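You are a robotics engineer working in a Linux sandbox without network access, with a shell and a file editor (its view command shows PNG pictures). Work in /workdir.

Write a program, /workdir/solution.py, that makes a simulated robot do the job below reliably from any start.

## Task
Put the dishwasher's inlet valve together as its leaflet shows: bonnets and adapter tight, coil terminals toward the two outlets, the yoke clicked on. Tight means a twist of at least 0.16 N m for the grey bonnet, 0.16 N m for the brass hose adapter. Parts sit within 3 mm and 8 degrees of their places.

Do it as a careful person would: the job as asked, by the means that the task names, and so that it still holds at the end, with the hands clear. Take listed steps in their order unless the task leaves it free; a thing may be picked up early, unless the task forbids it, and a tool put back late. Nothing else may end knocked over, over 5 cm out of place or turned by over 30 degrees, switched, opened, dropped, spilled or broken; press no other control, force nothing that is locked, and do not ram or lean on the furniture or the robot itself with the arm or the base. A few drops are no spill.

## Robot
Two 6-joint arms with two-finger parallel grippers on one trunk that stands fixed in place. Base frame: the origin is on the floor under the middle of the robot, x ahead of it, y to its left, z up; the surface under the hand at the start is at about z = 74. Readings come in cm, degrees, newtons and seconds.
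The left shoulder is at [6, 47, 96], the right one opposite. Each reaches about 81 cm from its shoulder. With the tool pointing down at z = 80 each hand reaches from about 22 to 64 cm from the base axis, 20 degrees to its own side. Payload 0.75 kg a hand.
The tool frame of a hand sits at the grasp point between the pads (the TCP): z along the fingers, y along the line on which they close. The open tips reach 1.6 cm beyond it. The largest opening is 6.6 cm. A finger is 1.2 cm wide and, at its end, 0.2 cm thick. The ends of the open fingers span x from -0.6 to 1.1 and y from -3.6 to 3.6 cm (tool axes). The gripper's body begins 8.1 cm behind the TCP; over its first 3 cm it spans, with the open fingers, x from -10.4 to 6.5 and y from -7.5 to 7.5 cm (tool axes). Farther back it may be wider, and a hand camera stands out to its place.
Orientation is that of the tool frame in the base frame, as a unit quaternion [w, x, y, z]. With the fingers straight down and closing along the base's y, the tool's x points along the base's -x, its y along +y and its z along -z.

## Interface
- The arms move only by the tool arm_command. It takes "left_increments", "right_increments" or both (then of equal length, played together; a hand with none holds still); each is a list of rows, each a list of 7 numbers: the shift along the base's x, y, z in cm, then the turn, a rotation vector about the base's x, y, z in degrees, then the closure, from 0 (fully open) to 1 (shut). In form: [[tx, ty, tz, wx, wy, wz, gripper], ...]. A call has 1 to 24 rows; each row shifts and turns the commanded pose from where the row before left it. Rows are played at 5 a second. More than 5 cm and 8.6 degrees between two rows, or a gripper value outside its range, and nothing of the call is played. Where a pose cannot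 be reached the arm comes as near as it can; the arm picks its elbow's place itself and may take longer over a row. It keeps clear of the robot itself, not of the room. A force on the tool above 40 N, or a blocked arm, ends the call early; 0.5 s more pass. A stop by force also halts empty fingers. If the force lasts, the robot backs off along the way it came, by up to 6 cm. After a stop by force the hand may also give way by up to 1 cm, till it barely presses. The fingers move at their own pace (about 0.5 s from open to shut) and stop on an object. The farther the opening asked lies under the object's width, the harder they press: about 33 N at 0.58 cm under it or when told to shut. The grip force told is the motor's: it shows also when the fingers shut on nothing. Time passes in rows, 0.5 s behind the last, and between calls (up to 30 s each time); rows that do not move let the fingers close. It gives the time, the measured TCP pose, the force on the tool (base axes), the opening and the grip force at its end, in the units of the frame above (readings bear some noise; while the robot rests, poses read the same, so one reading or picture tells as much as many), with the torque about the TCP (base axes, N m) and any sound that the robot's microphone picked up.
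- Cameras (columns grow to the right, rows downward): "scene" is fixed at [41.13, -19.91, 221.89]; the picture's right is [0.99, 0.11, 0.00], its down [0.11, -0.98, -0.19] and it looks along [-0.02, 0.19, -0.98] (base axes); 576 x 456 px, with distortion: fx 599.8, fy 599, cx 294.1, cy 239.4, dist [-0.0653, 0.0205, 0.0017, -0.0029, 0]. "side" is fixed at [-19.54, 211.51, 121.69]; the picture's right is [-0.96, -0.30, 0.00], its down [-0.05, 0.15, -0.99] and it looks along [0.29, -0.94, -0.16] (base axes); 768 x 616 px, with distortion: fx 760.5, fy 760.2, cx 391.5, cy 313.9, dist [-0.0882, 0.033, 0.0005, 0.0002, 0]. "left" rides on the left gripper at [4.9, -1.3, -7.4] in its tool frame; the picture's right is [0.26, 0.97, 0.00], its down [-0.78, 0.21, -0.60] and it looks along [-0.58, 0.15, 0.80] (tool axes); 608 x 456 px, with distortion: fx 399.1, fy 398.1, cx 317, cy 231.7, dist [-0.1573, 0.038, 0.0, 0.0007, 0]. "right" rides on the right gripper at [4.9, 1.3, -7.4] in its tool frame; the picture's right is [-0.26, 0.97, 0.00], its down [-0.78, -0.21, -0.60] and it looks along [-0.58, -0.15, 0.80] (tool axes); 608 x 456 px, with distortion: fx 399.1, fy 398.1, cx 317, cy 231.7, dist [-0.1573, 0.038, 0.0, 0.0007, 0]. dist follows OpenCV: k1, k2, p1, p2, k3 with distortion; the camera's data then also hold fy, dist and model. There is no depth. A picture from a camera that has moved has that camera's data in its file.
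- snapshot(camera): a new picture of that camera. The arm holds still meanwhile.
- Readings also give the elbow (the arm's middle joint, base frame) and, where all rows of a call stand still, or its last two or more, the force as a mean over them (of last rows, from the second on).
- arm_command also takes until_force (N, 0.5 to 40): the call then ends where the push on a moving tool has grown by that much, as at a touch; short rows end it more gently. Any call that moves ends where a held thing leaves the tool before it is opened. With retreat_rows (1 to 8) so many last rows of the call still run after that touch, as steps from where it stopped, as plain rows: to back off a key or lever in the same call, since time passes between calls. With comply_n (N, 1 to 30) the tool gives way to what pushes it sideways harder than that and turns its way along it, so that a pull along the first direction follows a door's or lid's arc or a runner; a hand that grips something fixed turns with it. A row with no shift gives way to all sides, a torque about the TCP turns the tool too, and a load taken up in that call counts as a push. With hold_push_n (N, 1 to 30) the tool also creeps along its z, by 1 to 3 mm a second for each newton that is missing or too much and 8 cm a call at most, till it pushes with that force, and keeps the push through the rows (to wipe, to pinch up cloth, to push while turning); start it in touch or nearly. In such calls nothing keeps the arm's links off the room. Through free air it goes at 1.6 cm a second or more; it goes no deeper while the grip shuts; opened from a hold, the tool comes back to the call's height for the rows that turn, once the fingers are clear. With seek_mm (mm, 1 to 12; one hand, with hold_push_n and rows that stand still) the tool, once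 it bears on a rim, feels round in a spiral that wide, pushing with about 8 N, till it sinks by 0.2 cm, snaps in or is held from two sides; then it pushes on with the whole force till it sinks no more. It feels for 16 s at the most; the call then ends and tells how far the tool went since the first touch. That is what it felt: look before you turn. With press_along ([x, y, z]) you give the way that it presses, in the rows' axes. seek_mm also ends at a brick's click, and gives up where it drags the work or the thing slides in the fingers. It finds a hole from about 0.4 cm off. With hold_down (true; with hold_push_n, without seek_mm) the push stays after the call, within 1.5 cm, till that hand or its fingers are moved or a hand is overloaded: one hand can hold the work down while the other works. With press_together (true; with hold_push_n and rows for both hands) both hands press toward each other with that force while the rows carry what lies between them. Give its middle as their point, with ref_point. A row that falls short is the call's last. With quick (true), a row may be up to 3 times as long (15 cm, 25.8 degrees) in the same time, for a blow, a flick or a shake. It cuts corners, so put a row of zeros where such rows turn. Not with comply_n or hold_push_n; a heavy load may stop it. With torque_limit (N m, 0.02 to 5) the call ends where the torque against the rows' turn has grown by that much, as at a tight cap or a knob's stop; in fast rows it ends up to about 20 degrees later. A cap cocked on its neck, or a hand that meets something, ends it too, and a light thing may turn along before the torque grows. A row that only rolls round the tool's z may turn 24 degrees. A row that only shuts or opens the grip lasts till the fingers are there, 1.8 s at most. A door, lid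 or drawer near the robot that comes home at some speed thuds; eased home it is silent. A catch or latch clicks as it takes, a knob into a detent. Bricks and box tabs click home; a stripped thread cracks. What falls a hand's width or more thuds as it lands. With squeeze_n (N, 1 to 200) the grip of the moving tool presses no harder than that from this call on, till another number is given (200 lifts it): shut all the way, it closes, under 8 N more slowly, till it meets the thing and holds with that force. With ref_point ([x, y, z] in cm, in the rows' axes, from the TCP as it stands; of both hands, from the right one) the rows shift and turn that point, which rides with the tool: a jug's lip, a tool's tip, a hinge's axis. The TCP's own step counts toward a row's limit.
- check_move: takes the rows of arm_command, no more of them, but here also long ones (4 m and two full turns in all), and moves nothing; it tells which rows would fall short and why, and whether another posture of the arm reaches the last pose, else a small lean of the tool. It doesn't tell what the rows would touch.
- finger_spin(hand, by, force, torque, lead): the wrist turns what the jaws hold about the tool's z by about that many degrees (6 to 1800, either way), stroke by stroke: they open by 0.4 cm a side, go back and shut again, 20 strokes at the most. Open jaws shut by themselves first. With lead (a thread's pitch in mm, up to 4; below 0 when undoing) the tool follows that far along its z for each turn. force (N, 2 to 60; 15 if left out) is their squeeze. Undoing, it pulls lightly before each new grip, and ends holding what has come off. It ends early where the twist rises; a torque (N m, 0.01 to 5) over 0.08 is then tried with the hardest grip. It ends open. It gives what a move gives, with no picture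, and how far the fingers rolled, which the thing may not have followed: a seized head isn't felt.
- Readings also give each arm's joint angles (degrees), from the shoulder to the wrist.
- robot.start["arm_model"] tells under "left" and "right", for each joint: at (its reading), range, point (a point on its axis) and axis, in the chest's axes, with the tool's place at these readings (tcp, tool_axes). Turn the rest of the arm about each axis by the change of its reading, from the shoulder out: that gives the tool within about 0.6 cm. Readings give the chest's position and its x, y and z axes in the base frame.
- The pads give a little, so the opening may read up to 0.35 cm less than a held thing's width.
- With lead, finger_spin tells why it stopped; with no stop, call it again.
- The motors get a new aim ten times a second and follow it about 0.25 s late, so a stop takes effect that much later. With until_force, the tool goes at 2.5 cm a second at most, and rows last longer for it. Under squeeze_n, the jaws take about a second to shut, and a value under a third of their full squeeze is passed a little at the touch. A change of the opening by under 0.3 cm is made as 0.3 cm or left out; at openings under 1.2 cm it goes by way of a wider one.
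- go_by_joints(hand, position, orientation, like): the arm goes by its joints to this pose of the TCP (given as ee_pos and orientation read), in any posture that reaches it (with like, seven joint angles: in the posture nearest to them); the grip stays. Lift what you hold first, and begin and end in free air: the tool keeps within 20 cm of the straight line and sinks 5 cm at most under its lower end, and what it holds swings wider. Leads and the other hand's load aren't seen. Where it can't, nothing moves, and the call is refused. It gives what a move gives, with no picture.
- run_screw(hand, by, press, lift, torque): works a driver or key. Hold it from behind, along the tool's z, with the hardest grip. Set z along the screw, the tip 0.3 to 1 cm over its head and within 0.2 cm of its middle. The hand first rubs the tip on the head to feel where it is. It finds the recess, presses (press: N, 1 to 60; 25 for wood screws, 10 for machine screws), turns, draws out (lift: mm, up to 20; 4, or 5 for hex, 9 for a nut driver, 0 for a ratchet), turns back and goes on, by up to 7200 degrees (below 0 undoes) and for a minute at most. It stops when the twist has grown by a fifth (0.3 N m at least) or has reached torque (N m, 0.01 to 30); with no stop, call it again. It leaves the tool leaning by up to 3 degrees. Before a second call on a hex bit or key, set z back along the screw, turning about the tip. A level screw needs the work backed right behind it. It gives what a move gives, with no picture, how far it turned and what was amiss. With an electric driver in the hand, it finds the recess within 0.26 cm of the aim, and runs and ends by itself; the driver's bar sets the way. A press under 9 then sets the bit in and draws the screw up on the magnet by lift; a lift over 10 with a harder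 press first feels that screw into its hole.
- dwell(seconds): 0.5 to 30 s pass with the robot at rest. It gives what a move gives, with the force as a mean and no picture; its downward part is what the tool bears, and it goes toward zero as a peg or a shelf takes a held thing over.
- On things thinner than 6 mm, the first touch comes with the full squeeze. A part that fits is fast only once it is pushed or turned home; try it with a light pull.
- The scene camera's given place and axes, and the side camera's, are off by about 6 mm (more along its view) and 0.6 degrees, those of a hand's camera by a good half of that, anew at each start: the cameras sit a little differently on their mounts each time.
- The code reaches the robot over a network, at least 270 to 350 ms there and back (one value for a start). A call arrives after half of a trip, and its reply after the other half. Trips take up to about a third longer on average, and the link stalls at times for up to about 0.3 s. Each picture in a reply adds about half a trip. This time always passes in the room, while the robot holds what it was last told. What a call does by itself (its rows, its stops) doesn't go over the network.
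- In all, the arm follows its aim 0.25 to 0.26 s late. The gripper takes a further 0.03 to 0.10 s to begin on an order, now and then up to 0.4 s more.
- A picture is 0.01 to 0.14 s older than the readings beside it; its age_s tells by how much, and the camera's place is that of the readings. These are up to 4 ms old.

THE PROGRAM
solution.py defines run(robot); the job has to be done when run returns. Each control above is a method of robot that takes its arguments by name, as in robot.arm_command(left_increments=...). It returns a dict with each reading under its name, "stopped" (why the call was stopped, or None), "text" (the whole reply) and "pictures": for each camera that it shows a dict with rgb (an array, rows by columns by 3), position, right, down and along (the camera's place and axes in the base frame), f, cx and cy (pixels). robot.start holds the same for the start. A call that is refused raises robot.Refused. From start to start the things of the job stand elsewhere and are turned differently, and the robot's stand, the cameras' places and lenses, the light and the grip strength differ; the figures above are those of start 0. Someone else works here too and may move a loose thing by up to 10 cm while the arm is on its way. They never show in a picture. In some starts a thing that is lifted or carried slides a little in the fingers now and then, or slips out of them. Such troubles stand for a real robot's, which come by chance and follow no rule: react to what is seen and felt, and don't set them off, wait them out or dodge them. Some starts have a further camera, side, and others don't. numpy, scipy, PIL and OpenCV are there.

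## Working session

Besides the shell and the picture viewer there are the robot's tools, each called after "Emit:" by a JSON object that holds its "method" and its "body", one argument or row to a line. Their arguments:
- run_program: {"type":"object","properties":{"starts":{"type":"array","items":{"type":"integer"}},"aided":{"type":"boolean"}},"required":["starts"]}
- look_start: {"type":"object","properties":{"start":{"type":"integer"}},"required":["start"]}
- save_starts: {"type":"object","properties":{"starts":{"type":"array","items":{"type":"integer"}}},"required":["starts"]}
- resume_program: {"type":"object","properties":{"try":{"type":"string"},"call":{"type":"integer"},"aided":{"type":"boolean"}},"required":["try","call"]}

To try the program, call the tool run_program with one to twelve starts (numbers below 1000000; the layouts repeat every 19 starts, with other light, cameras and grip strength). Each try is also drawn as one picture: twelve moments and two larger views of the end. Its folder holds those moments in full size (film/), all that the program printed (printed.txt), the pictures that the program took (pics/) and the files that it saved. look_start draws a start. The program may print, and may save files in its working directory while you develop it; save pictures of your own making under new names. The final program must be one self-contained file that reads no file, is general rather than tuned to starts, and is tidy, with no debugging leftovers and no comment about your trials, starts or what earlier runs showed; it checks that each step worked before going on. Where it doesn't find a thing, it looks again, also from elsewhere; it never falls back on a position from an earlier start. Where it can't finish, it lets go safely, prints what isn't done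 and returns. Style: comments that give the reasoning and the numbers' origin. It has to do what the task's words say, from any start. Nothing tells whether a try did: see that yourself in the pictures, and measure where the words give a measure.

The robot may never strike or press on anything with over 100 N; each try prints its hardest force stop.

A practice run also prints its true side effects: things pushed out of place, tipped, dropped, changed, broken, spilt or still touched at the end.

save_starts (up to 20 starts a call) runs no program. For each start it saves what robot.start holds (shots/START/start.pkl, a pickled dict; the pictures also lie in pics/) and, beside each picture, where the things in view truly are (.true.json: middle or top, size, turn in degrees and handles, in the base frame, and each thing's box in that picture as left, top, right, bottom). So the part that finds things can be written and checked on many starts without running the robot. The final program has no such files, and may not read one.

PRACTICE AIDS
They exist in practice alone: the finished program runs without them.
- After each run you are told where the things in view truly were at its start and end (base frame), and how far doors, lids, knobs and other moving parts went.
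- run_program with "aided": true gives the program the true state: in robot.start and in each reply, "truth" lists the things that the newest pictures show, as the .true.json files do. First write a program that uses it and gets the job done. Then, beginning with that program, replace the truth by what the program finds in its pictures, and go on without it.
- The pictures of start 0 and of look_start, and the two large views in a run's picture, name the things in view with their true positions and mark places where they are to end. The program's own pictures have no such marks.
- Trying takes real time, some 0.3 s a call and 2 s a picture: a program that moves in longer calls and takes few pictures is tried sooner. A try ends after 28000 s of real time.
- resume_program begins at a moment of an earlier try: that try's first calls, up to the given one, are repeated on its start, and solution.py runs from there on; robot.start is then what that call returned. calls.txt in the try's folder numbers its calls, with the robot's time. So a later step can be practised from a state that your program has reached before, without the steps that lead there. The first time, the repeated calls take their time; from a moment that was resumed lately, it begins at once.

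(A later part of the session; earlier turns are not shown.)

Emit:
{"method": "run_program", "body": {
  "starts": [1,2,3,4,5,6,7,8,9,11,15,17],
  "aided": true
}}

```text
start 1: the program ran to its end; ended at 2975 s after 1023 calls; force stops 0; side effects: none; picture: runs/036_start1/film.png
truly, at the start (base frame, cm): inlet valve body middle [45.2, 4.0, 76.5], turned -90.0 degrees; red diaphragm middle [36.8, 15.9, 74.8], turned 122.0 degrees; steel plunger middle [47.2, 28.7, 76.0], turned -24.0 degrees; blue coil middle [50.6, -23.0, 75.5], turned -48.0 degrees; red diaphragm middle [56.0, -0.1, 74.8], turned -59.0 degrees; steel plunger middle [41.3, 15.7, 76.0], turned 27.0 degrees; orange coil middle [40.8, -8.3, 75.5], turned 179.0 degrees; green flow restrictor middle [55.1, 7.6, 74.6], turned 70.0 degrees; yellow strainer middle [48.8, 13.6, 75.0], turned 41.0 degrees; grey bonnet middle [48.8, -10.3, 75.7], turned 103.0 degrees; grey bonnet middle [28.7, 12.7, 75.7], turned 83.0 degrees; black yoke middle [32.2, -7.8, 75.0], turned -32.0 degrees; brass hose adapter middle [55.4, -13.6, 75.9], turned 1.0 degrees; plunger block middle [50.5, 22.0, 74.8], turned -64.0 degrees; brown starter box inner wall middle [41.1, -31.8, 74.1], turned to 0.0 degrees (shut 90.0, open 0.0); brown starter box wall top middle [41.1, -34.3, 74.1], turned to -0.0 degrees (shut 90.0, open 0.0)
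truly, at the end (base frame, cm): inlet valve body middle [34.2, 7.6, 76.5], turned -169.0 degrees; red diaphragm middle [36.9, 9.4, 77.6], turned 9.0 degrees; steel plunger middle [36.9, 9.4, 79.6], turned -134.0 degrees; blue coil middle [36.7, 10.3, 80.1], turned -168.0 degrees; red diaphragm middle [31.0, 8.2, 77.6], turned -169.0 degrees; steel plunger middle [31.1, 8.2, 79.6], turned -72.0 degrees; orange coil middle [30.8, 9.1, 80.1], turned -168.0 degrees; green flow restrictor middle [35.0, 3.6, 77.2], turned -22.0 degrees; yellow strainer middle [35.0, 3.6, 78.9], turned -61.0 degrees; grey bonnet middle [31.0, 8.3, 79.6], turned -23.0 degrees; grey bonnet middle [36.9, 9.5, 79.6], turned -94.0 degrees; black yoke middle [34.0, 8.9, 82.6], turned 11.0 degrees; brass hose adapter middle [35.0, 3.6, 79.9], turned 92.0 degrees; brown starter box right side middle [29.7, -46.3, 74.1], turned to 0.0 degrees (shut 90.0, open 0.0); brown starter box right back ear middle [29.7, -55.7, 74.1], turned to 0.0 degrees (shut 90.0, open 0.0); brown starter box middle [41.1, -46.3, 74.1], turned -180.0 degrees
truly, parts that move: brown starter box inner wall turns from 90 (shut) to 0 (open) degrees: 0 at the start, 0 to 0 on the way, 0 at the end; brown starter box wall top turns from 90 (shut) to 0 (open) degrees: -0 at the start, -0 to -0 on the way, -0 at the end; brown starter box front wall turns from 90 (shut) to 0 (open) degrees: -0 at the start, -0 to -0 on the way, -0 at the end; brown starter box right side turns from 90 (shut) to 0 (open) degrees: 0 at the start, 0 to 0 on the way, 0 at the end; brown starter box right back ear turns from 90 (shut) to 0 (open) degrees: 0 at the start, 0 to 0 on the way, 0 at the end; brown starter box right front ear turns from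 90 (shut) to 0 (open) degrees: -0 at the start, -0 to -0 on the way, -0 at the end; brown starter box left front ear turns from 90 (shut) to 0 (open) degrees: -0 at the start, -0 to -0 on the way, -0 at the end
[594] Setback: the left arm couldn't follow its rows.
[738] Setback: the left arm couldn't follow its rows.
[759] Setback: the left arm couldn't follow its rows.
[764] Setback: the valve body isn't where it should be.
[783] Setback: the left arm couldn't follow its rows.
[800] Setback: the left arm couldn't follow its rows.
[838] Setback: the left arm couldn't follow its rows.
[861] Setback: the left arm couldn't follow its rows.
[866] Setback: the valve body isn't where it should be.
[1023] The valve is put together.
calls 1023 pics 234 t 2974.5 cpu 63 MB 249

start 2: the program ran to its end; ended at 4414 s after 1572 calls; force stops 1, the hardest at 40 N; side effects: none; picture: runs/036_start2/film.png
truly, at the start (base frame, cm): inlet valve body middle [50.3, 14.9, 76.5], turned 78.0 degrees; red diaphragm middle [38.7, 20.5, 74.8], turned -162.0 degrees; steel plunger middle [61.0, 28.5, 76.0], turned -94.0 degrees; blue coil middle [34.4, 13.6, 75.5], turned -118.0 degrees; red diaphragm middle [36.6, 37.5, 74.8], turned 154.0 degrees; steel plunger middle [49.6, 37.3, 76.0], turned 98.0 degrees; orange coil middle [55.7, -0.2, 75.5], turned -82.0 degrees; green flow restrictor middle [62.2, 3.9, 74.6], turned -119.0 degrees; yellow strainer middle [29.5, -13.1, 75.0], turned -140.0 degrees; grey bonnet middle [27.9, 37.9, 75.7], turned 166.0 degrees; grey bonnet middle [49.2, 31.1, 75.7], turned 98.0 degrees; black yoke middle [48.7, -0.2, 75.0], turned 105.0 degrees; brass hose adapter middle [28.0, -5.0, 75.9], turned 102.0 degrees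; plunger block middle [43.6, 39.8, 74.8], turned -84.0 degrees; brown starter box right front ear middle [29.7, -21.7, 74.1], turned to -0.0 degrees (shut 90.0, open 0.0); brown starter box inner wall middle [41.1, -16.8, 74.1], turned to 0.0 degrees (shut 90.0, open 0.0)
truly, at the end (base frame, cm): inlet valve body middle [47.1, 17.9, 76.5], turned 70.0 degrees; red diaphragm middle [47.3, 14.6, 77.6], turned 174.0 degrees; steel plunger middle [49.4, 20.3, 79.6], turned -95.0 degrees; blue coil middle [48.0, 14.4, 80.1], turned 71.0 degrees; red diaphragm middle [49.3, 20.2, 77.6], turned 135.0 degrees; steel plunger middle [47.3, 14.7, 79.6], turned 14.0 degrees; orange coil middle [31.3, 7.7, 76.5], turned 29.0 degrees; green flow restrictor middle [43.3, 19.3, 77.2], turned -64.0 degrees; grey bonnet middle [49.4, 20.2, 79.6], turned 154.0 degrees; grey bonnet middle [47.3, 14.6, 79.6], turned -112.0 degrees; black yoke middle [47.7, -0.2, 75.0], turned 104.0 degrees; brass hose adapter middle [43.3, 19.3, 79.9], turned -85.0 degrees; brown starter box right lid wing middle [30.7, -49.9, 74.1], turned to 0.0 degrees (shut 90.0, open 0.0); brown starter box right back ear middle [29.7, -40.7, 74.1], turned to 0.0 degrees (shut 90.0, open 0.0); brown starter box lid middle [41.1, -49.7, 74.1], turned to -0.0 degrees (shut 90.0, open 0.0); brown starter box lid flap middle [41.1, -58.1, 74.1], turned to 0.0 degrees (shut 90.0, open 0.0)
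truly, parts that move: brown starter box right front ear turns from 90 (shut) to 0 (open) degrees: -0 at the start, -0 to -0 on the way, -0 at the end; brown starter box inner wall turns from 90 (shut) to 0 (open) degrees: 0 at the start, 0 to 0 on the way, 0 at the end; brown starter box lid turns from 90 (shut) to 0 (open) degrees: -0 at the start, -0 to -0 on the way, -0 at the end; brown starter box right back ear turns from 90 (shut) to 0 (open) degrees: 0 at the start, 0 to 0 on the way, 0 at the end; brown starter box back wall turns from 90 (shut) to 0 (open) degrees: -0 at the start, -0 to -0 on the way, -0 at the end; brown starter box wall top turns from 90 (shut) to 0 (open) degrees: -0 at the start, -0 to -0 on the way, -0 at the end; brown starter box front wall turns from 90 (shut) to 0 (open) degrees: -0 at the start, -0 to -0 on the way, -0 at the end; brown starter box left front ear turns from 90 (shut) to 0 (open) degrees: -0 at the start, -0 to -0 on the way, -0 at the end
[740] Setback: the orange coil slipped out of the fingers.
[861] Setback: the right arm was stopped: stopped in row 16 (right hand): the force on the tool passed its limit at 40 N (the readings are from after the stop); the commanded pose is now the measured one.
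[1572] Not done: orange coil, yoke
calls 1572 pics 393 t 4413.4 cpu 96 MB 276

start 3: the program ran to its end; ended at 2889 s after 993 calls; force stops 0; side effects: none; picture: runs/036_start3/film.png
truly, at the start (base frame, cm): inlet valve body middle [46.3, 6.8, 76.5], turned 89.0 degrees; red diaphragm middle [38.1, 23.7, 74.8], turned -150.0 degrees; steel plunger middle [63.4, 6.6, 76.0], turned 51.0 degrees; blue coil middle [40.4, -10.1, 75.5], turned 43.0 degrees; red diaphragm middle [33.6, 2.8, 74.8], turned 174.0 degrees; steel plunger middle [59.8, 5.7, 76.0], turned 88.0 degrees; orange coil middle [35.5, -19.3, 75.5], turned -175.0 degrees; green flow restrictor middle [50.0, -23.6, 74.6], turned -147.0 degrees; yellow strainer middle [53.5, -11.2, 75.0], turned 115.0 degrees; grey bonnet middle [59.4, 12.8, 75.7], turned -154.0 degrees; grey bonnet middle [57.3, 24.5, 75.7], turned -21.0 degrees; black yoke middle [57.8, -3.6, 75.0], turned 169.0 degrees; brass hose adapter middle [56.8, -18.8, 75.9], turned -20.0 degrees; brown starter box right front ear middle [34.7, -36.6, 74.1], turned to -0.0 degrees (shut 90.0, open 0.0); brown starter box inner wall middle [46.1, -31.8, 74.1], turned to 0.0 degrees (shut 90.0, open 0.0); brown starter box wall top middle [46.1, -34.3, 74.1], turned to -0.0 degrees (shut 90.0, open 0.0)
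truly, at the end (base frame, cm): inlet valve body middle [40.0, 9.0, 76.5], turned 69.0 degrees; red diaphragm middle [40.1, 5.7, 77.6], turned -171.0 degrees; steel plunger middle [42.3, 11.3, 79.6], turned -158.0 degrees; blue coil middle [41.0, 5.5, 80.1], turned 69.0 degrees; red diaphragm middle [42.3, 11.3, 77.6], turned 92.0 degrees; steel plunger middle [40.2, 5.7, 79.6], turned 124.0 degrees; orange coil middle [42.9, 11.2, 80.1], turned 70.0 degrees; green flow restrictor middle [36.2, 10.5, 77.2], turned -121.0 degrees; yellow strainer middle [36.2, 10.5, 78.9], turned 131.0 degrees; grey bonnet middle [40.2, 5.7, 79.6], turned -73.0 degrees; grey bonnet middle [42.3, 11.3, 79.6], turned 67.0 degrees; black yoke middle [41.2, 8.5, 82.6], turned -111.0 degrees; brass hose adapter middle [36.2, 10.4, 79.9], turned 153.0 degrees; brown starter box right side middle [34.7, -46.3, 74.1], turned to 0.0 degrees (shut 90.0, open 0.0); brown starter box right back ear middle [34.7, -55.7, 74.1], turned to 0.0 degrees (shut 90.0, open 0.0); brown starter box right front ear middle [34.7, -36.6, 74.1], turned to -0.0 degrees (shut 90.0, open 0.0)
truly, parts that move: brown starter box right front ear turns from 90 (shut) to 0 (open) degrees: -0 at the start, -0 to -0 on the way, -0 at the end; brown starter box inner wall turns from 90 (shut) to 0 (open) degrees: 0 at the start, 0 to 0 on the way, 0 at the end; brown starter box wall top turns from 90 (shut) to 0 (open) degrees: -0 at the start, -0 to -0 on the way, -0 at the end; brown starter box right side turns from 90 (shut) to 0 (open) degrees: 0 at the start, 0 to 0 on the way, 0 at the end; brown starter box right back ear turns from 90 (shut) to 0 (open) degrees: 0 at the start, 0 to 0 on the way, 0 at the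 end; brown starter box front wall turns from 90 (shut) to 0 (open) degrees: -0 at the start, -0 to -0 on the way, -0 at the end; brown starter box left front ear turns from 90 (shut) to 0 (open) degrees: -0 at the start, -0 to -0 on the way, -0 at the end
[488] Setback: the plunger didn't enter its seat.
[993] The valve is put together.
calls 993 pics 240 t 2888.6 cpu 60 MB 266

start 4: the program ran to its end; ended at 2761 s after 1089 calls; force stops 0; side effects: none; picture: runs/036_start4/film.png
truly, at the start (base frame, cm): inlet valve body middle [52.7, 10.1, 76.5], turned -95.0 degrees; red diaphragm middle [51.7, 20.7, 74.8], turned 11.0 degrees; steel plunger middle [33.8, 28.2, 76.0], turned 27.0 degrees; blue coil middle [56.5, -15.6, 75.5], turned -25.0 degrees; red diaphragm middle [56.6, 28.9, 74.8], turned -91.0 degrees; steel plunger middle [39.8, 11.8, 76.0], turned 93.0 degrees; orange coil middle [39.3, 4.5, 75.5], turned -175.0 degrees; green flow restrictor middle [56.0, 21.2, 74.6], turned -123.0 degrees; yellow strainer middle [38.9, 20.8, 75.0], turned -61.0 degrees; grey bonnet middle [29.0, 3.2, 75.7], turned -85.0 degrees; grey bonnet middle [50.6, 29.9, 75.7], turned -18.0 degrees; black yoke middle [39.9, -12.7, 75.0], turned -143.0 degrees; brass hose adapter middle [48.9, -0.7, 75.9], turned 119.0 degrees; plunger block middle [42.0, 28.3, 74.8], turned -87.0 degrees; brown starter box inner wall middle [41.1, -26.8, 74.1], turned to 0.0 degrees (shut 90.0, open 0.0); brown starter box wall top middle [41.1, -29.3, 74.1], turned to -0.0 degrees (shut 90.0, open 0.0)
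truly, at the end (base frame, cm): inlet valve body middle [39.3, 15.5, 76.5], turned -95.0 degrees; red diaphragm middle [51.7, 20.7, 74.8], turned 11.0 degrees; steel plunger middle [33.8, 28.2, 76.0], turned 27.0 degrees; blue coil middle [56.5, -15.6, 75.5], turned -25.0 degrees; red diaphragm middle [56.6, 28.9, 74.8], turned -91.0 degrees; steel plunger middle [33.0, 2.7, 76.0], turned 77.0 degrees; orange coil middle [39.3, 4.5, 75.5], turned -175.0 degrees; green flow restrictor middle [43.3, 15.2, 77.3], turned -145.0 degrees; yellow strainer middle [43.3, 15.2, 78.9], turned -76.0 degrees; grey bonnet middle [29.0, 3.2, 75.7], turned -85.0 degrees; grey bonnet middle [50.6, 29.9, 75.7], turned -18.0 degrees; black yoke middle [35.1, -18.2, 75.0], turned -140.0 degrees; brass hose adapter middle [35.0, -5.3, 75.9], turned 74.0 degrees; brown starter box right back ear middle [29.7, -50.7, 74.1], turned to 0.0 degrees (shut 90.0, open 0.0); brown starter box back wall middle [41.1, -50.8, 74.1], turned to -0.0 degrees (shut 90.0, open 0.0); brown starter box right side middle [29.7, -41.3, 74.1], turned to 0.0 degrees (shut 90.0, open 0.0)
truly, parts that move: brown starter box inner wall turns from 90 (shut) to 0 (open) degrees: 0 at the start, 0 to 0 on the way, 0 at the end; brown starter box wall top turns from 90 (shut) to 0 (open) degrees: -0 at the start, -0 to -0 on the way, -0 at the end; brown starter box right back ear turns from 90 (shut) to 0 (open) degrees: 0 at the start, 0 to 0 on the way, 0 at the end; brown starter box back wall turns from 90 (shut) to 0 (open) degrees: -0 at the start, -0 to -0 on the way, -0 at the end; brown starter box right lid wing turns from 90 (shut) to 0 (open) degrees: 0 at the start, 0 to 0 on the way, 0 at the end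; brown starter box front wall turns from 90 (shut) to 0 (open) degrees: -0 at the start, -0 to -0 on the way, -0 at the end; brown starter box right front ear turns from 90 (shut) to 0 (open) degrees: -0 at the start, -0 to -0 on the way, -0 at the end; brown starter box left front ear turns from 90 (shut) to 0 (open) degrees: -0 at the start, -0 to -0 on the way, -0 at the end
[1089] Not done: adapter, diaphragm, diaphragm, plunger, plunger, bonnet, bonnet, blue coil, orange coil, yoke
calls 1089 pics 314 t 2760.7 cpu 105 MB 249

start 5: the program ran to its end; ended at 3820 s after 1292 calls; force stops 0; side effects: none; picture: runs/036_start5/film.png
truly, at the start (base frame, cm): inlet valve body middle [40.2, 9.0, 76.5], turned -90.0 degrees; red diaphragm middle [51.8, -2.4, 74.8], turned -133.0 degrees; steel plunger middle [40.7, 18.1, 76.0], turned 82.0 degrees; blue coil middle [44.6, -14.3, 75.5], turned -74.0 degrees; red diaphragm middle [25.6, 10.4, 74.8], turned 74.0 degrees; steel plunger middle [30.4, -1.8, 76.0], turned 32.0 degrees; orange coil middle [50.4, 19.6, 75.5], turned 75.0 degrees; green flow restrictor middle [34.8, 20.5, 74.6], turned 121.0 degrees; yellow strainer middle [33.9, -10.5, 75.0], turned 36.0 degrees; grey bonnet middle [38.8, -2.8, 75.7], turned 0.0 degrees; grey bonnet middle [27.0, 16.4, 75.7], turned -60.0 degrees; black yoke middle [31.0, -16.7, 75.0], turned 167.0 degrees; brass hose adapter middle [27.7, 2.5, 75.9], turned -101.0 degrees; brown starter box inner wall middle [36.1, -26.8, 74.1], turned to 0.0 degrees (shut 90.0, open 0.0); plunger block middle [43.1, 27.3, 74.8], turned -104.0 degrees; brown starter box wall top middle [36.1, -29.3, 74.1], turned to -0.0 degrees (shut 90.0, open 0.0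)
truly, at the end (base frame, cm): inlet valve body middle [33.9, 10.3, 76.5], turned -177.0 degrees; red diaphragm middle [30.9, 11.5, 77.6], turned 16.0 degrees; steel plunger middle [31.0, 11.5, 79.6], turned 67.0 degrees; blue coil middle [36.9, 12.5, 80.1], turned -178.0 degrees; red diaphragm middle [36.9, 11.7, 77.6], turned 94.0 degrees; steel plunger middle [37.0, 11.8, 79.6], turned -44.0 degrees; orange coil middle [30.8, 12.3, 80.1], turned -176.0 degrees; green flow restrictor middle [34.2, 6.3, 77.2], turned 7.0 degrees; yellow strainer middle [34.2, 6.3, 78.9], turned -38.0 degrees; grey bonnet middle [30.9, 11.5, 79.6], turned -18.0 degrees; grey bonnet middle [36.9, 11.8, 79.6], turned 62.0 degrees; black yoke middle [33.9, 11.7, 82.6], turned 2.0 degrees; brass hose adapter middle [34.1, 6.3, 79.9], turned -19.0 degrees; brown starter box back wall middle [36.1, -50.8, 74.1], turned to -0.0 degrees (shut 90.0, open 0.0); brown starter box right back ear middle [24.7, -50.7, 74.1], turned to 0.0 degrees (shut 90.0, open 0.0); brown starter box middle [36.1, -41.3, 74.1], turned -180.0 degrees
truly, parts that move: brown starter box inner wall turns from 90 (shut) to 0 (open) degrees: 0 at the start, 0 to 0 on the way, 0 at the end; brown starter box wall top turns from 90 (shut) to 0 (open) degrees: -0 at the start, -0 to -0 on the way, -0 at the end; brown starter box right front ear turns from 90 (shut) to 0 (open) degrees: -0 at the start, -0 to -0 on the way, -0 at the end; brown starter box back wall turns from 90 (shut) to 0 (open) degrees: -0 at the start, -0 to -0 on the way, -0 at the end; brown starter box right back ear turns from 90 (shut) to 0 (open) degrees: 0 at the start, 0 to 0 on the way, 0 at the end; brown starter box left front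 ear turns from 90 (shut) to 0 (open) degrees: -0 at the start, -0 to -0 on the way, -0 at the end; brown starter box front wall turns from 90 (shut) to 0 (open) degrees: -0 at the start, -0 to -0 on the way, -0 at the end; brown starter box left back ear turns from 90 (shut) to 0 (open) degrees: 0 at the start, 0 to 0 on the way, 0 at the end
[352] Setback: the fingers didn't close squarely on the diaphragm.
[364] Setback: the fingers didn't close squarely on the diaphragm.
[376] Setback: the fingers didn't close squarely on the diaphragm.
[411] Setback: the plunger isn't where it should be.
[437] Setback: the plunger isn't where it should be.
[445] Setback: the plunger isn't where it should be.
[458] Setback: the plunger isn't where it should be.
[580] Setback: the plunger isn't where it should be.
[590] Setback: the plunger isn't where it should be.
[598] Setback: the plunger isn't where it should be.
[605] Setback: the plunger isn't where it should be.
[774] Setback: the left arm couldn't follow its rows.
[933] Setback: the left arm couldn't follow its rows.
[951] Setback: the left arm couldn't follow its rows.
[967] Setback: the left arm couldn't follow its rows.
[1001] Setback: the left arm couldn't follow its rows.
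[1018] Setback: the left arm couldn't follow its rows.
[1035] Setback: the left arm couldn't follow its rows.
[1040] Setback: the valve body isn't where it should be.
[1062] Setback: the left arm couldn't follow its rows.
[1067] Setback: the valve body isn't where it should be.
[1089] Setback: the valve body isn't where it should be.
[1122] Setback: the valve body isn't where it should be.
[1292] The valve is put together.
calls 1292 pics 327 t 3820.1 cpu 120 MB 241

start 6: the program ran to its end; ended at 3542 s after 1135 calls; force stops 1, the hardest at 40 N; side effects: none; picture: runs/036_start6/film.png
truly, at the start (base frame, cm): inlet valve body middle [54.7, 2.6, 76.5], turned 2.0 degrees; red diaphragm middle [59.0, 17.7, 74.8], turned 56.0 degrees; steel plunger middle [55.0, 37.6, 76.0], turned 25.0 degrees; blue coil middle [30.5, -12.8, 75.5], turned 110.0 degrees; red diaphragm middle [57.6, 32.4, 74.8], turned 16.0 degrees; steel plunger middle [43.8, 12.8, 76.0], turned -105.0 degrees; orange coil middle [40.3, 1.1, 75.5], turned 15.0 degrees; green flow restrictor middle [39.2, 21.3, 74.6], turned 78.0 degrees; yellow strainer middle [34.8, 20.8, 75.0], turned 87.0 degrees; grey bonnet middle [32.3, 6.0, 75.7], turned 5.0 degrees; grey bonnet middle [43.9, 33.3, 75.7], turned -97.0 degrees; black yoke middle [58.5, -12.6, 75.0], turned 140.0 degrees; brass hose adapter middle [52.6, 15.8, 75.9], turned 3.0 degrees; plunger block middle [35.9, 28.7, 74.8], turned -109.0 degrees; brown starter box inner wall middle [41.1, -21.8, 74.1], turned to 0.0 degrees (shut 90.0, open 0.0); brown starter box right front ear middle [29.7, -26.7, 74.1], turned to -0.0 degrees (shut 90.0, open 0.0)
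truly, at the end (base frame, cm): inlet valve body middle [41.4, -10.4, 76.5], turned 86.0 degrees; red diaphragm middle [42.9, -7.6, 77.6], turned 39.0 degrees; steel plunger middle [42.9, -7.6, 79.6], turned -114.0 degrees; blue coil middle [43.3, -13.7, 80.1], turned 85.0 degrees; red diaphragm middle [42.5, -13.6, 77.6], turned -140.0 degrees; steel plunger middle [42.5, -13.6, 79.6], turned 102.0 degrees; orange coil middle [43.7, -7.6, 80.1], turned 87.0 degrees; green flow restrictor middle [37.3, -10.2, 77.2], turned 124.0 degrees; yellow strainer middle [37.3, -10.2, 78.9], turned -52.0 degrees; grey bonnet middle [42.5, -13.5, 79.6], turned 144.0 degrees; grey bonnet middle [42.9, -7.5, 79.6], turned -62.0 degrees; black yoke middle [42.7, -10.5, 82.6], turned 86.0 degrees; brass hose adapter middle [37.3, -10.2, 79.9], turned 100.0 degrees; brown starter box right lid wing middle [30.7, -54.9, 74.1], turned to 0.0 degrees (shut 90.0, open 0.0); brown starter box right back ear middle [29.7, -45.7, 74.1], turned to 0.0 degrees (shut 90.0, open 0.0); brown starter box lid middle [41.1, -54.7, 74.1], turned to -0.0 degrees (shut 90.0, open 0.0)
truly, parts that move: brown starter box inner wall turns from 90 (shut) to 0 (open) degrees: 0 at the start, 0 to 0 on the way, 0 at the end; brown starter box right front ear turns from 90 (shut) to 0 (open) degrees: -0 at the start, -0 to -0 on the way, -0 at the end; brown starter box wall top turns from 90 (shut) to 0 (open) degrees: -0 at the start, -0 to -0 on the way, -0 at the end; brown starter box right lid wing turns from 90 (shut) to 0 (open) degrees: 0 at the start, 0 to 0 on the way, 0 at the end; brown starter box right back ear turns from 90 (shut) to 0 (open) degrees: 0 at the start, 0 to 0 on the way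, 0 at the end; brown starter box back wall turns from 90 (shut) to 0 (open) degrees: -0 at the start, -0 to -0 on the way, -0 at the end; brown starter box front wall turns from 90 (shut) to 0 (open) degrees: -0 at the start, -0 to -0 on the way, -0 at the end; brown starter box left front ear turns from 90 (shut) to 0 (open) degrees: -0 at the start, -0 to -0 on the way, -0 at the end
[570] Setback: the diaphragm didn't enter its seat.
[586] Setback: the left arm was stopped: stopped in row 13 (left hand): the force on the tool passed its limit at 40 N (the readings are from after the stop); the commanded pose is now the measured one.
[659] Setback: the plunger is nowhere to be seen.
[1067] Setback: the orange coil doesn't sit well.
[1135] The valve is put together.
calls 1135 pics 308 t 3542.1 cpu 142 MB 240

start 7: the program ran to its end; ended at 2310 s after 787 calls; force stops 0; side effects: none; picture: runs/036_start7/film.png
truly, at the start (base frame, cm): inlet valve body middle [46.9, 18.8, 76.5], turned -92.0 degrees; red diaphragm middle [43.4, -12.9, 74.8], turned 170.0 degrees; steel plunger middle [31.0, 9.4, 76.0], turned -69.0 degrees; blue coil middle [32.9, 3.5, 75.5], turned -91.0 degrees; red diaphragm middle [28.1, 26.9, 74.8], turned 22.0 degrees; steel plunger middle [32.8, 19.9, 76.0], turned 16.0 degrees; orange coil middle [31.7, -10.6, 75.5], turned 153.0 degrees; green flow restrictor middle [46.6, 9.3, 74.6], turned 71.0 degrees; yellow strainer middle [42.7, 5.2, 75.0], turned 175.0 degrees; grey bonnet middle [62.8, 16.0, 75.7], turned -93.0 degrees; grey bonnet middle [43.4, 32.9, 75.7], turned -82.0 degrees; black yoke middle [58.4, 6.1, 75.0], turned -85.0 degrees; brass hose adapter middle [60.4, -3.7, 75.9], turned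 60.0 degrees; plunger block middle [35.2, 28.4, 74.8], turned -127.0 degrees; brown starter box inner wall middle [41.1, -21.8, 74.1], turned to 0.0 degrees (shut 90.0, open 0.0); brown starter box wall top middle [41.1, -24.3, 74.1], turned to -0.0 degrees (shut 90.0, open 0.0)
truly, at the end (base frame, cm): inlet valve body middle [47.1, 19.2, 76.5], turned -99.0 degrees; red diaphragm middle [45.2, 16.4, 77.6], turned -112.0 degrees; steel plunger middle [46.2, 22.4, 79.6], turned -50.0 degrees; blue coil middle [45.5, 22.5, 80.1], turned -100.0 degrees; red diaphragm middle [46.2, 22.3, 77.6], turned 21.0 degrees; steel plunger middle [45.2, 16.5, 79.6], turned 19.0 degrees; orange coil middle [44.4, 16.5, 80.1], turned -99.0 degrees; yellow strainer middle [51.0, 18.6, 78.9], turned -176.0 degrees; grey bonnet middle [45.3, 16.5, 79.6], turned 58.0 degrees; grey bonnet middle [46.2, 22.4, 79.6], turned -148.0 degrees; black yoke middle [45.7, 19.4, 82.6], turned -99.0 degrees; brass hose adapter middle [51.1, 18.6, 79.9], turned -120.0 degrees; brown starter box right lid wing middle [30.7, -54.9, 74.1], turned to 0.0 degrees (shut 90.0, open 0.0); brown starter box right back ear middle [29.7, -45.7, 74.1], turned to 0.0 degrees (shut 90.0, open 0.0); brown starter box lid middle [41.1, -54.7, 74.1], turned to -0.0 degrees (shut 90.0, open 0.0); brown starter box back wall middle [41.1, -45.8, 74.1], turned to -0.0 degrees (shut 90.0, open 0.0)
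truly, parts that move: brown starter box inner wall turns from 90 (shut) to 0 (open) degrees: 0 at the start, 0 to 0 on the way, 0 at the end; brown starter box wall top turns from 90 (shut) to 0 (open) degrees: -0 at the start, -0 to -0 on the way, -0 at the end; brown starter box right front ear turns from 90 (shut) to 0 (open) degrees: -0 at the start, -0 to -0 on the way, -0 at the end; brown starter box right back ear turns from 90 (shut) to 0 (open) degrees: 0 at the start, 0 to 0 on the way, 0 at the end; brown starter box right lid wing turns from 90 (shut) to 0 (open) degrees: 0 at the start, 0 to 0 on the way, 0 at the end; brown starter box back wall turns from 90 (shut) to 0 (open) degrees: -0 at the start, -0 to -0 on the way, -0 at the end; brown starter box front wall turns from 90 (shut) to 0 (open) degrees: -0 at the start, -0 to -0 on the way, -0 at the end; brown starter box left front ear turns from 90 (shut) to 0 (open) degrees: -0 at the start, -0 to -0 on the way, -0 at the end
[328] Setback: the fingers didn't close squarely on the diaphragm.
[787] The valve is put together.
calls 787 pics 197 t 2309.5 cpu 54 MB 239

start 8: the program ran to its end; ended at 2767 s after 944 calls; force stops 0; side effects: none; picture: runs/036_start8/film.png
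truly, at the start (base frame, cm): inlet valve body middle [51.2, 8.7, 76.5], turned 4.0 degrees; red diaphragm middle [60.6, 31.8, 74.8], turned 97.0 degrees; steel plunger middle [33.9, 27.2, 76.0], turned -24.0 degrees; blue coil middle [35.7, -16.5, 75.5], turned -55.0 degrees; red diaphragm middle [48.8, 19.7, 74.8], turned -27.0 degrees; steel plunger middle [28.1, 14.6, 76.0], turned 43.0 degrees; orange coil middle [53.4, -10.5, 75.5], turned 126.0 degrees; green flow restrictor middle [38.6, 17.1, 74.6], turned -140.0 degrees; yellow strainer middle [38.7, -10.7, 75.0], turned 111.0 degrees; grey bonnet middle [58.6, 24.9, 75.7], turned 97.0 degrees; grey bonnet middle [50.8, 27.1, 75.7], turned -161.0 degrees; black yoke middle [54.6, -18.8, 75.0], turned -30.0 degrees; brass hose adapter middle [38.6, -5.5, 75.9], turned 14.0 degrees; plunger block middle [44.4, 27.1, 74.8], turned -93.0 degrees; brown starter box inner wall middle [41.1, -26.8, 74.1], turned to 0.0 degrees (shut 90.0, open 0.0); brown starter box right front ear middle [29.7, -31.7, 74.1], turned to -0.0 degrees (shut 90.0, open 0.0)
truly, at the end (base frame, cm): inlet valve body middle [37.3, 7.6, 76.5], turned -9.0 degrees; steel plunger middle [40.1, 5.8, 79.6], turned -56.0 degrees; blue coil middle [34.0, 5.9, 80.1], turned -9.0 degrees; red diaphragm middle [34.1, 6.7, 77.6], turned -70.0 degrees; steel plunger middle [34.1, 6.7, 79.6], turned 41.0 degrees; orange coil middle [39.9, 5.1, 80.1], turned -9.0 degrees; green flow restrictor middle [37.9, 11.5, 77.2], turned -178.0 degrees; yellow strainer middle [37.9, 11.5, 78.9], turned 15.0 degrees; grey bonnet middle [40.1, 5.8, 79.6], turned 83.0 degrees; grey bonnet middle [34.1, 6.7, 79.6], turned 95.0 degrees; black yoke middle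 [37.1, 6.2, 82.6], turned -8.0 degrees; brass hose adapter middle [37.9, 11.6, 79.9], turned 161.0 degrees; brown starter box right back ear middle [29.7, -50.7, 74.1], turned to 0.0 degrees (shut 90.0, open 0.0); brown starter box right lid wing middle [30.7, -59.9, 74.1], turned to 0.0 degrees (shut 90.0, open 0.0); brown starter box back wall middle [41.1, -50.8, 74.1], turned to -0.0 degrees (shut 90.0, open 0.0); brown starter box right side middle [29.7, -41.3, 74.1], turned to 0.0 degrees (shut 90.0, open 0.0)
truly, parts that move: brown starter box inner wall turns from 90 (shut) to 0 (open) degrees: 0 at the start, 0 to 0 on the way, 0 at the end; brown starter box right front ear turns from 90 (shut) to 0 (open) degrees: -0 at the start, -0 to -0 on the way, -0 at the end; brown starter box wall top turns from 90 (shut) to 0 (open) degrees: -0 at the start, -0 to -0 on the way, -0 at the end; brown starter box right back ear turns from 90 (shut) to 0 (open) degrees: 0 at the start, 0 to 0 on the way, 0 at the end; brown starter box right side turns from 90 (shut) to 0 (open) degrees: 0 at the start, 0 to 0 on the way, 0 at the end; brown starter box back wall turns from 90 (shut) to 0 (open) degrees: -0 at the start, -0 to -0 on the way, -0 at the end; brown starter box front wall turns from 90 (shut) to 0 (open) degrees: -0 at the start, -0 to -0 on the way, -0 at the end; brown starter box left front ear turns from 90 (shut) to 0 (open) degrees: -0 at the start, -0 to -0 on the way, -0 at the end
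[185] Setback: the adapter slipped out of the fingers.
[685] Setback: the left arm couldn't follow its rows.
[704] Setback: the left arm couldn't follow its rows.
[721] Setback: the left arm couldn't follow its rows.
[738] Setback: the left arm couldn't follow its rows.
[767] Setback: the left arm couldn't follow its rows.
[902] Setback: the yoke didn't enter its seat.
[944] The valve is put together.
calls 944 pics 230 t 2767.1 cpu 58 MB 259

start 9: the program ran to its end; ended at 3265 s after 1093 calls; force stops 1, the hardest at 40 N; side effects: none; picture: runs/036_start9/film.png
truly, at the start (base frame, cm): inlet valve body middle [53.0, 15.6, 76.5], turned 82.0 degrees; red diaphragm middle [48.3, 26.1, 74.8], turned 155.0 degrees; steel plunger middle [41.4, 11.7, 76.0], turned -144.0 degrees; blue coil middle [62.8, -10.3, 75.5], turned 82.0 degrees; red diaphragm middle [50.0, 31.9, 74.8], turned 65.0 degrees; steel plunger middle [34.3, 9.0, 76.0], turned -124.0 degrees; orange coil middle [47.6, -6.9, 75.5], turned -108.0 degrees; green flow restrictor middle [38.5, -7.2, 74.6], turned 121.0 degrees; yellow strainer middle [43.0, 26.1, 75.0], turned -35.0 degrees; grey bonnet middle [60.2, 28.0, 75.7], turned -141.0 degrees; grey bonnet middle [61.8, 39.0, 75.7], turned 117.0 degrees; black yoke middle [53.7, 1.9, 75.0], turned 162.0 degrees; brass hose adapter middle [42.2, -14.0, 75.9], turned 31.0 degrees; brown starter box inner wall middle [46.1, -21.8, 74.1], turned to 0.0 degrees (shut 90.0, open 0.0); brown starter box right front ear middle [34.7, -26.7, 74.1], turned to -0.0 degrees (shut 90.0, open 0.0); brown starter box wall top middle [46.1, -24.3, 74.1], turned to -0.0 degrees (shut 90.0, open 0.0)
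truly, at the end (base frame, cm): inlet valve body middle [44.4, 15.7, 76.5], turned 48.0 degrees; red diaphragm middle [43.5, 12.6, 77.6], turned 140.0 degrees; steel plunger middle [47.5, 17.0, 79.6], turned 139.0 degrees; blue coil middle [44.0, 12.1, 80.1], turned 49.0 degrees; red diaphragm middle [47.5, 17.1, 77.6], turned -22.0 degrees; steel plunger middle [43.4, 12.6, 79.6], turned -126.0 degrees; orange coil middle [48.0, 16.6, 80.1], turned 48.0 degrees; green flow restrictor middle [41.4, 18.4, 77.2], turned -40.0 degrees; yellow strainer middle [41.5, 18.5, 78.9], turned -73.0 degrees; grey bonnet middle [47.4, 17.1, 79.6], turned 77.0 degrees; grey bonnet middle [43.4, 12.6, 79.6], turned -138.0 degrees; black yoke middle [45.4, 14.8, 82.6], turned -132.0 degrees; brass hose adapter middle [41.4, 18.5, 79.9], turned 131.0 degrees; brown starter box right back ear middle [34.7, -45.7, 74.1], turned to 0.0 degrees (shut 90.0, open 0.0); brown starter box right lid wing middle [35.7, -54.9, 74.1], turned to 0.0 degrees (shut 90.0, open 0.0); brown starter box right side middle [34.7, -36.3, 74.1], turned to 0.0 degrees (shut 90.0, open 0.0)
truly, parts that move: brown starter box inner wall turns from 90 (shut) to 0 (open) degrees: 0 at the start, 0 to 0 on the way, 0 at the end; brown starter box right front ear turns from 90 (shut) to 0 (open) degrees: -0 at the start, -0 to -0 on the way, -0 at the end; brown starter box wall top turns from 90 (shut) to 0 (open) degrees: -0 at the start, -0 to -0 on the way, -0 at the end; brown starter box right back ear turns from 90 (shut) to 0 (open) degrees: 0 at the start, 0 to 0 on the way, 0 at the end; brown starter box right lid wing turns from 90 (shut) to 0 (open) degrees: 0 at the start, 0 to 0 on the way,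 0 at the end; brown starter box right side turns from 90 (shut) to 0 (open) degrees: 0 at the start, 0 to 0 on the way, 0 at the end; brown starter box front wall turns from 90 (shut) to 0 (open) degrees: -0 at the start, -0 to -0 on the way, -0 at the end; brown starter box left front ear turns from 90 (shut) to 0 (open) degrees: -0 at the start, -0 to -0 on the way, -0 at the end
[117] Setback: the plunger isn't where it should be.
[264] Setback: the adapter slipped out of the fingers.
[507] Setback: the plunger didn't enter its seat.
[878] Setback: the blue coil slipped out of the fingers.
[1093] The valve is put together.
calls 1093 pics 265 t 3265.2 cpu 66 MB 266

start 11: the program ran to its end; ended at 2605 s after 871 calls; force stops 0; side effects: none; picture: runs/036_start11/film.png
truly, at the start (base frame, cm): inlet valve body middle [45.2, 14.0, 76.5], turned -90.0 degrees; red diaphragm middle [29.4, 30.0, 74.8], turned -131.0 degrees; steel plunger middle [48.2, 35.8, 76.0], turned -94.0 degrees; blue coil middle [31.4, 1.3, 75.5], turned 92.0 degrees; red diaphragm middle [45.6, 0.9, 74.8], turned -13.0 degrees; steel plunger middle [68.2, 35.3, 76.0], turned -18.0 degrees; orange coil middle [33.6, 17.6, 75.5], turned 94.0 degrees; green flow restrictor middle [56.6, 22.8, 74.6], turned -120.0 degrees; yellow strainer middle [52.0, -2.7, 75.0], turned 69.0 degrees; grey bonnet middle [55.9, 9.8, 75.7], turned -176.0 degrees; grey bonnet middle [44.6, 29.1, 75.7], turned 81.0 degrees; black yoke middle [47.9, -8.5, 75.0], turned -9.0 degrees; brass hose adapter middle [36.5, -14.7, 75.9], turned 50.0 degrees; brown starter box inner wall middle [41.1, -21.8, 74.1], turned to 0.0 degrees (shut 90.0, open 0.0); brown starter box wall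 top middle [41.1, -24.3, 74.1], turned to -0.0 degrees (shut 90.0, open 0.0); brown starter box right front ear middle [29.7, -26.7, 74.1], turned to -0.0 degrees (shut 90.0, open 0.0)
truly, at the end (base frame, cm): inlet valve body middle [46.6, 14.2, 76.5], turned -99.0 degrees; red diaphragm middle [45.7, 17.4, 77.6], turned 125.0 degrees; steel plunger middle [45.8, 17.4, 79.6], turned 135.0 degrees; blue coil middle [45.0, 17.6, 80.1], turned -99.0 degrees; red diaphragm middle [44.8, 11.5, 77.6], turned -13.0 degrees; steel plunger middle [44.8, 11.5, 79.6], turned -65.0 degrees; orange coil middle [44.0, 11.6, 80.1], turned -98.0 degrees; green flow restrictor middle [50.7, 13.6, 77.2], turned -139.0 degrees; yellow strainer middle [50.6, 13.5, 78.9], turned 47.0 degrees; grey bonnet middle [44.8, 11.5, 79.6], turned 176.0 degrees; grey bonnet middle [45.8, 17.4, 79.6], turned 55.0 degrees; black yoke middle [45.3, 14.4, 82.6], turned 81.0 degrees; brass hose adapter middle [50.6, 13.5, 79.9], turned -128.0 degrees; brown starter box right lid wing middle [30.7, -54.9, 74.1], turned to 0.0 degrees (shut 90.0, open 0.0); brown starter box right back ear middle [29.7, -45.7, 74.1], turned to 0.0 degrees (shut 90.0, open 0.0); brown starter box lid middle [41.1, -54.7, 74.1], turned to -0.0 degrees (shut 90.0, open 0.0)
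truly, parts that move: brown starter box inner wall turns from 90 (shut) to 0 (open) degrees: 0 at the start, 0 to 0 on the way, 0 at the end; brown starter box wall top turns from 90 (shut) to 0 (open) degrees: -0 at the start, -0 to -0 on the way, -0 at the end; brown starter box right front ear turns from 90 (shut) to 0 (open) degrees: -0 at the start, -0 to -0 on the way, -0 at the end; brown starter box right back ear turns from 90 (shut) to 0 (open) degrees: 0 at the start, 0 to 0 on the way, 0 at the end; brown starter box right lid wing turns from 90 (shut) to 0 (open) degrees: 0 at the start, 0 to 0 on the way, 0 at the end; brown starter box back wall turns from 90 (shut) to 0 (open) degrees: -0 at the start, -0 to -0 on the way, -0 at the end; brown starter box front wall turns from 90 (shut) to 0 (open) degrees: -0 at the start, -0 to -0 on the way, -0 at the end; brown starter box left front ear turns from 90 (shut) to 0 (open) degrees: -0 at the start, -0 to -0 on the way, -0 at the end
[871] The valve is put together.
calls 871 pics 214 t 2604.9 cpu 54 MB 235

start 15: the program ran to its end; ended at 2653 s after 890 calls; force stops 0; side effects: none; picture: runs/036_start15/film.png
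truly, at the start (base frame, cm): inlet valve body middle [52.3, 3.3, 76.5], turned -119.0 degrees; red diaphragm middle [42.8, 26.5, 74.8], turned 108.0 degrees; steel plunger middle [39.4, 11.9, 76.0], turned 174.0 degrees; blue coil middle [60.8, -8.8, 75.5], turned 80.0 degrees; red diaphragm middle [38.7, 7.4, 74.8], turned -67.0 degrees; steel plunger middle [61.3, 21.8, 76.0], turned 61.0 degrees; orange coil middle [47.3, -11.8, 75.5], turned -147.0 degrees; green flow restrictor middle [40.3, -14.7, 74.6], turned -124.0 degrees; yellow strainer middle [37.9, -19.8, 75.0], turned 106.0 degrees; grey bonnet middle [28.9, 3.5, 75.7], turned 154.0 degrees; grey bonnet middle [55.2, 23.1, 75.7], turned 28.0 degrees; black yoke middle [54.0, 15.9, 75.0], turned -4.0 degrees; brass hose adapter middle [30.6, -17.8, 75.9], turned -43.0 degrees; plunger block middle [32.1, 19.8, 74.8], turned -79.0 degrees; brown starter box inner wall middle [41.1, -31.8, 74.1], turned to 0.0 degrees (shut 90.0, open 0.0); brown starter box wall top middle [41.1, -34.3, 74.1], turned to -0.0 degrees (shut 90.0, open 0.0)
truly, at the end (base frame, cm): inlet valve body middle [35.0, -4.2, 76.5], turned -76.0 degrees; red diaphragm middle [32.9, -1.6, 77.6], turned 80.0 degrees; steel plunger middle [32.9, -1.6, 79.6], turned 131.0 degrees; blue coil middle [32.1, -1.8, 80.1], turned -76.0 degrees; red diaphragm middle [34.4, -7.4, 77.6], turned -77.0 degrees; steel plunger middle [34.4, -7.4, 79.6], turned 26.0 degrees; orange coil middle [33.7, -7.7, 80.1], turned -76.0 degrees; green flow restrictor middle [38.9, -3.3, 77.2], turned -121.0 degrees; yellow strainer middle [38.9, -3.3, 78.9], turned 69.0 degrees; grey bonnet middle [34.4, -7.5, 79.6], turned 94.0 degrees; grey bonnet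 middle [32.9, -1.6, 79.6], turned -132.0 degrees; black yoke middle [33.7, -4.6, 82.6], turned -76.0 degrees; brass hose adapter middle [38.9, -3.2, 79.9], turned 107.0 degrees; brown starter box right side middle [29.7, -46.3, 74.1], turned to 0.0 degrees (shut 90.0, open 0.0); brown starter box right back ear middle [29.7, -55.7, 74.1], turned to 0.0 degrees (shut 90.0, open 0.0); brown starter box middle [41.1, -46.3, 74.1], turned -180.0 degrees
truly, parts that move: brown starter box inner wall turns from 90 (shut) to 0 (open) degrees: 0 at the start, 0 to 0 on the way, 0 at the end; brown starter box wall top turns from 90 (shut) to 0 (open) degrees: -0 at the start, -0 to -0 on the way, -0 at the end; brown starter box right front ear turns from 90 (shut) to 0 (open) degrees: -0 at the start, -0 to -0 on the way, -0 at the end; brown starter box right side turns from 90 (shut) to 0 (open) degrees: 0 at the start, 0 to 0 on the way, 0 at the end; brown starter box right back ear turns from 90 (shut) to 0 (open) degrees: 0 at the start, 0 to 0 on the way, 0 at the end; brown starter box front wall turns from 90 (shut) to 0 (open) degrees: -0 at the start, -0 to -0 on the way, -0 at the end; brown starter box left front ear turns from 90 (shut) to 0 (open) degrees: -0 at the start, -0 to -0 on the way, -0 at the end
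[538] Setback: the right arm couldn't follow its rows.
[723] Setback: the right arm couldn't follow its rows.
[842] Setback: the yoke isn't where it should be.
[890] The valve is put together.
calls 890 pics 217 t 2652.5 cpu 64 MB 261

start 17: the program ran to its end; ended at 2730 s after 936 calls; force stops 0; side effects: none; picture: runs/036_start17/film.png
truly, at the start (base frame, cm): inlet valve body middle [38.5, 0.6, 76.5], turned -134.0 degrees; red diaphragm middle [30.6, 16.9, 74.8], turned 17.0 degrees; steel plunger middle [48.9, 22.2, 76.0], turned 10.0 degrees; blue coil middle [30.9, -30.3, 75.5], turned 166.0 degrees; red diaphragm middle [58.6, 16.9, 74.8], turned -55.0 degrees; steel plunger middle [47.8, 15.0, 76.0], turned 74.0 degrees; orange coil middle [36.9, -15.0, 75.5], turned 138.0 degrees; green flow restrictor middle [47.2, -10.9, 74.6], turned -18.0 degrees; yellow strainer middle [55.3, -13.3, 75.0], turned 75.0 degrees; grey bonnet middle [52.8, 5.2, 75.7], turned -80.0 degrees; grey bonnet middle [52.0, -2.6, 75.7], turned -159.0 degrees; black yoke middle [56.0, -19.0, 75.0], turned -179.0 degrees; brass hose adapter middle [54.6, -24.1, 75.9], turned 96.0 degrees; plunger block middle [42.3, 15.2, 74.8], turned -94.0 degrees; brown starter box inner wall middle [41.1, -36.8, 74.1], turned to 0.0 degrees (shut 90.0, open 0.0); brown starter box wall top middle [41.1, -39.3, 74.1], turned to -0.0 degrees (shut 90.0, open 0.0)
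truly, at the end (base frame, cm): inlet valve body middle [34.2, -3.1, 76.5], turned -95.0 degrees; red diaphragm middle [33.1, 0.1, 77.6], turned 19.0 degrees; steel plunger middle [33.1, 0.0, 79.6], turned -31.0 degrees; blue coil middle [32.3, 0.1, 80.1], turned -96.0 degrees; red diaphragm middle [32.6, -5.9, 77.6], turned -86.0 degrees; steel plunger middle [32.5, -5.9, 79.6], turned 76.0 degrees; orange coil middle [31.8, -5.9, 80.1], turned -96.0 degrees; green flow restrictor middle [38.2, -3.5, 77.2], turned -19.0 degrees; yellow strainer middle [38.2, -3.5, 78.9], turned 98.0 degrees; grey bonnet middle [32.6, -6.0, 79.6], turned -95.0 degrees; grey bonnet middle [33.1, 0.0, 79.6], turned 113.0 degrees; black yoke middle [32.8, -3.0, 82.6], turned -95.0 degrees; brass hose adapter middle [38.2, -3.5, 79.9], turned -83.0 degrees; brown starter box right side middle [29.7, -51.3, 74.1], turned to 0.0 degrees (shut 90.0, open 0.0); brown starter box middle [41.1, -51.3, 74.1], turned -180.0 degrees; brown starter box right front ear middle [29.7, -41.6, 74.1], turned to -0.0 degrees (shut 90.0, open 0.0)
truly, parts that move: brown starter box inner wall turns from 90 (shut) to 0 (open) degrees: 0 at the start, 0 to 0 on the way, 0 at the end; brown starter box wall top turns from 90 (shut) to 0 (open) degrees: -0 at the start, -0 to -0 on the way, -0 at the end; brown starter box right front ear turns from 90 (shut) to 0 (open) degrees: -0 at the start, -0 to -0 on the way, -0 at the end; brown starter box right side turns from 90 (shut) to 0 (open) degrees: 0 at the start, 0 to 0 on the way, 0 at the end; brown starter box front wall turns from 90 (shut) to 0 (open) degrees: -0 at the start, -0 to -0 on the way, -0 at the end; brown starter box left front ear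 turns from 90 (shut) to 0 (open) degrees: -0 at the start, -0 to -0 on the way, -0 at the end
[331] Setback: the right arm couldn't follow its rows.
[348] Setback: the right arm couldn't follow its rows.
[353] Setback: the right hand is too far off to take aim.
[463] Setback: the plunger isn't where it should be.
[471] Setback: the plunger isn't where it should be.
[483] Setback: the plunger isn't where it should be.
[491] Setback: the plunger isn't where it should be.
[554] Setback: the plunger didn't enter its seat.
[668] Setback: the right arm couldn't follow its rows.
[936] The valve is put together.
calls 936 pics 239 t 2729.6 cpu 96 MB 242
```

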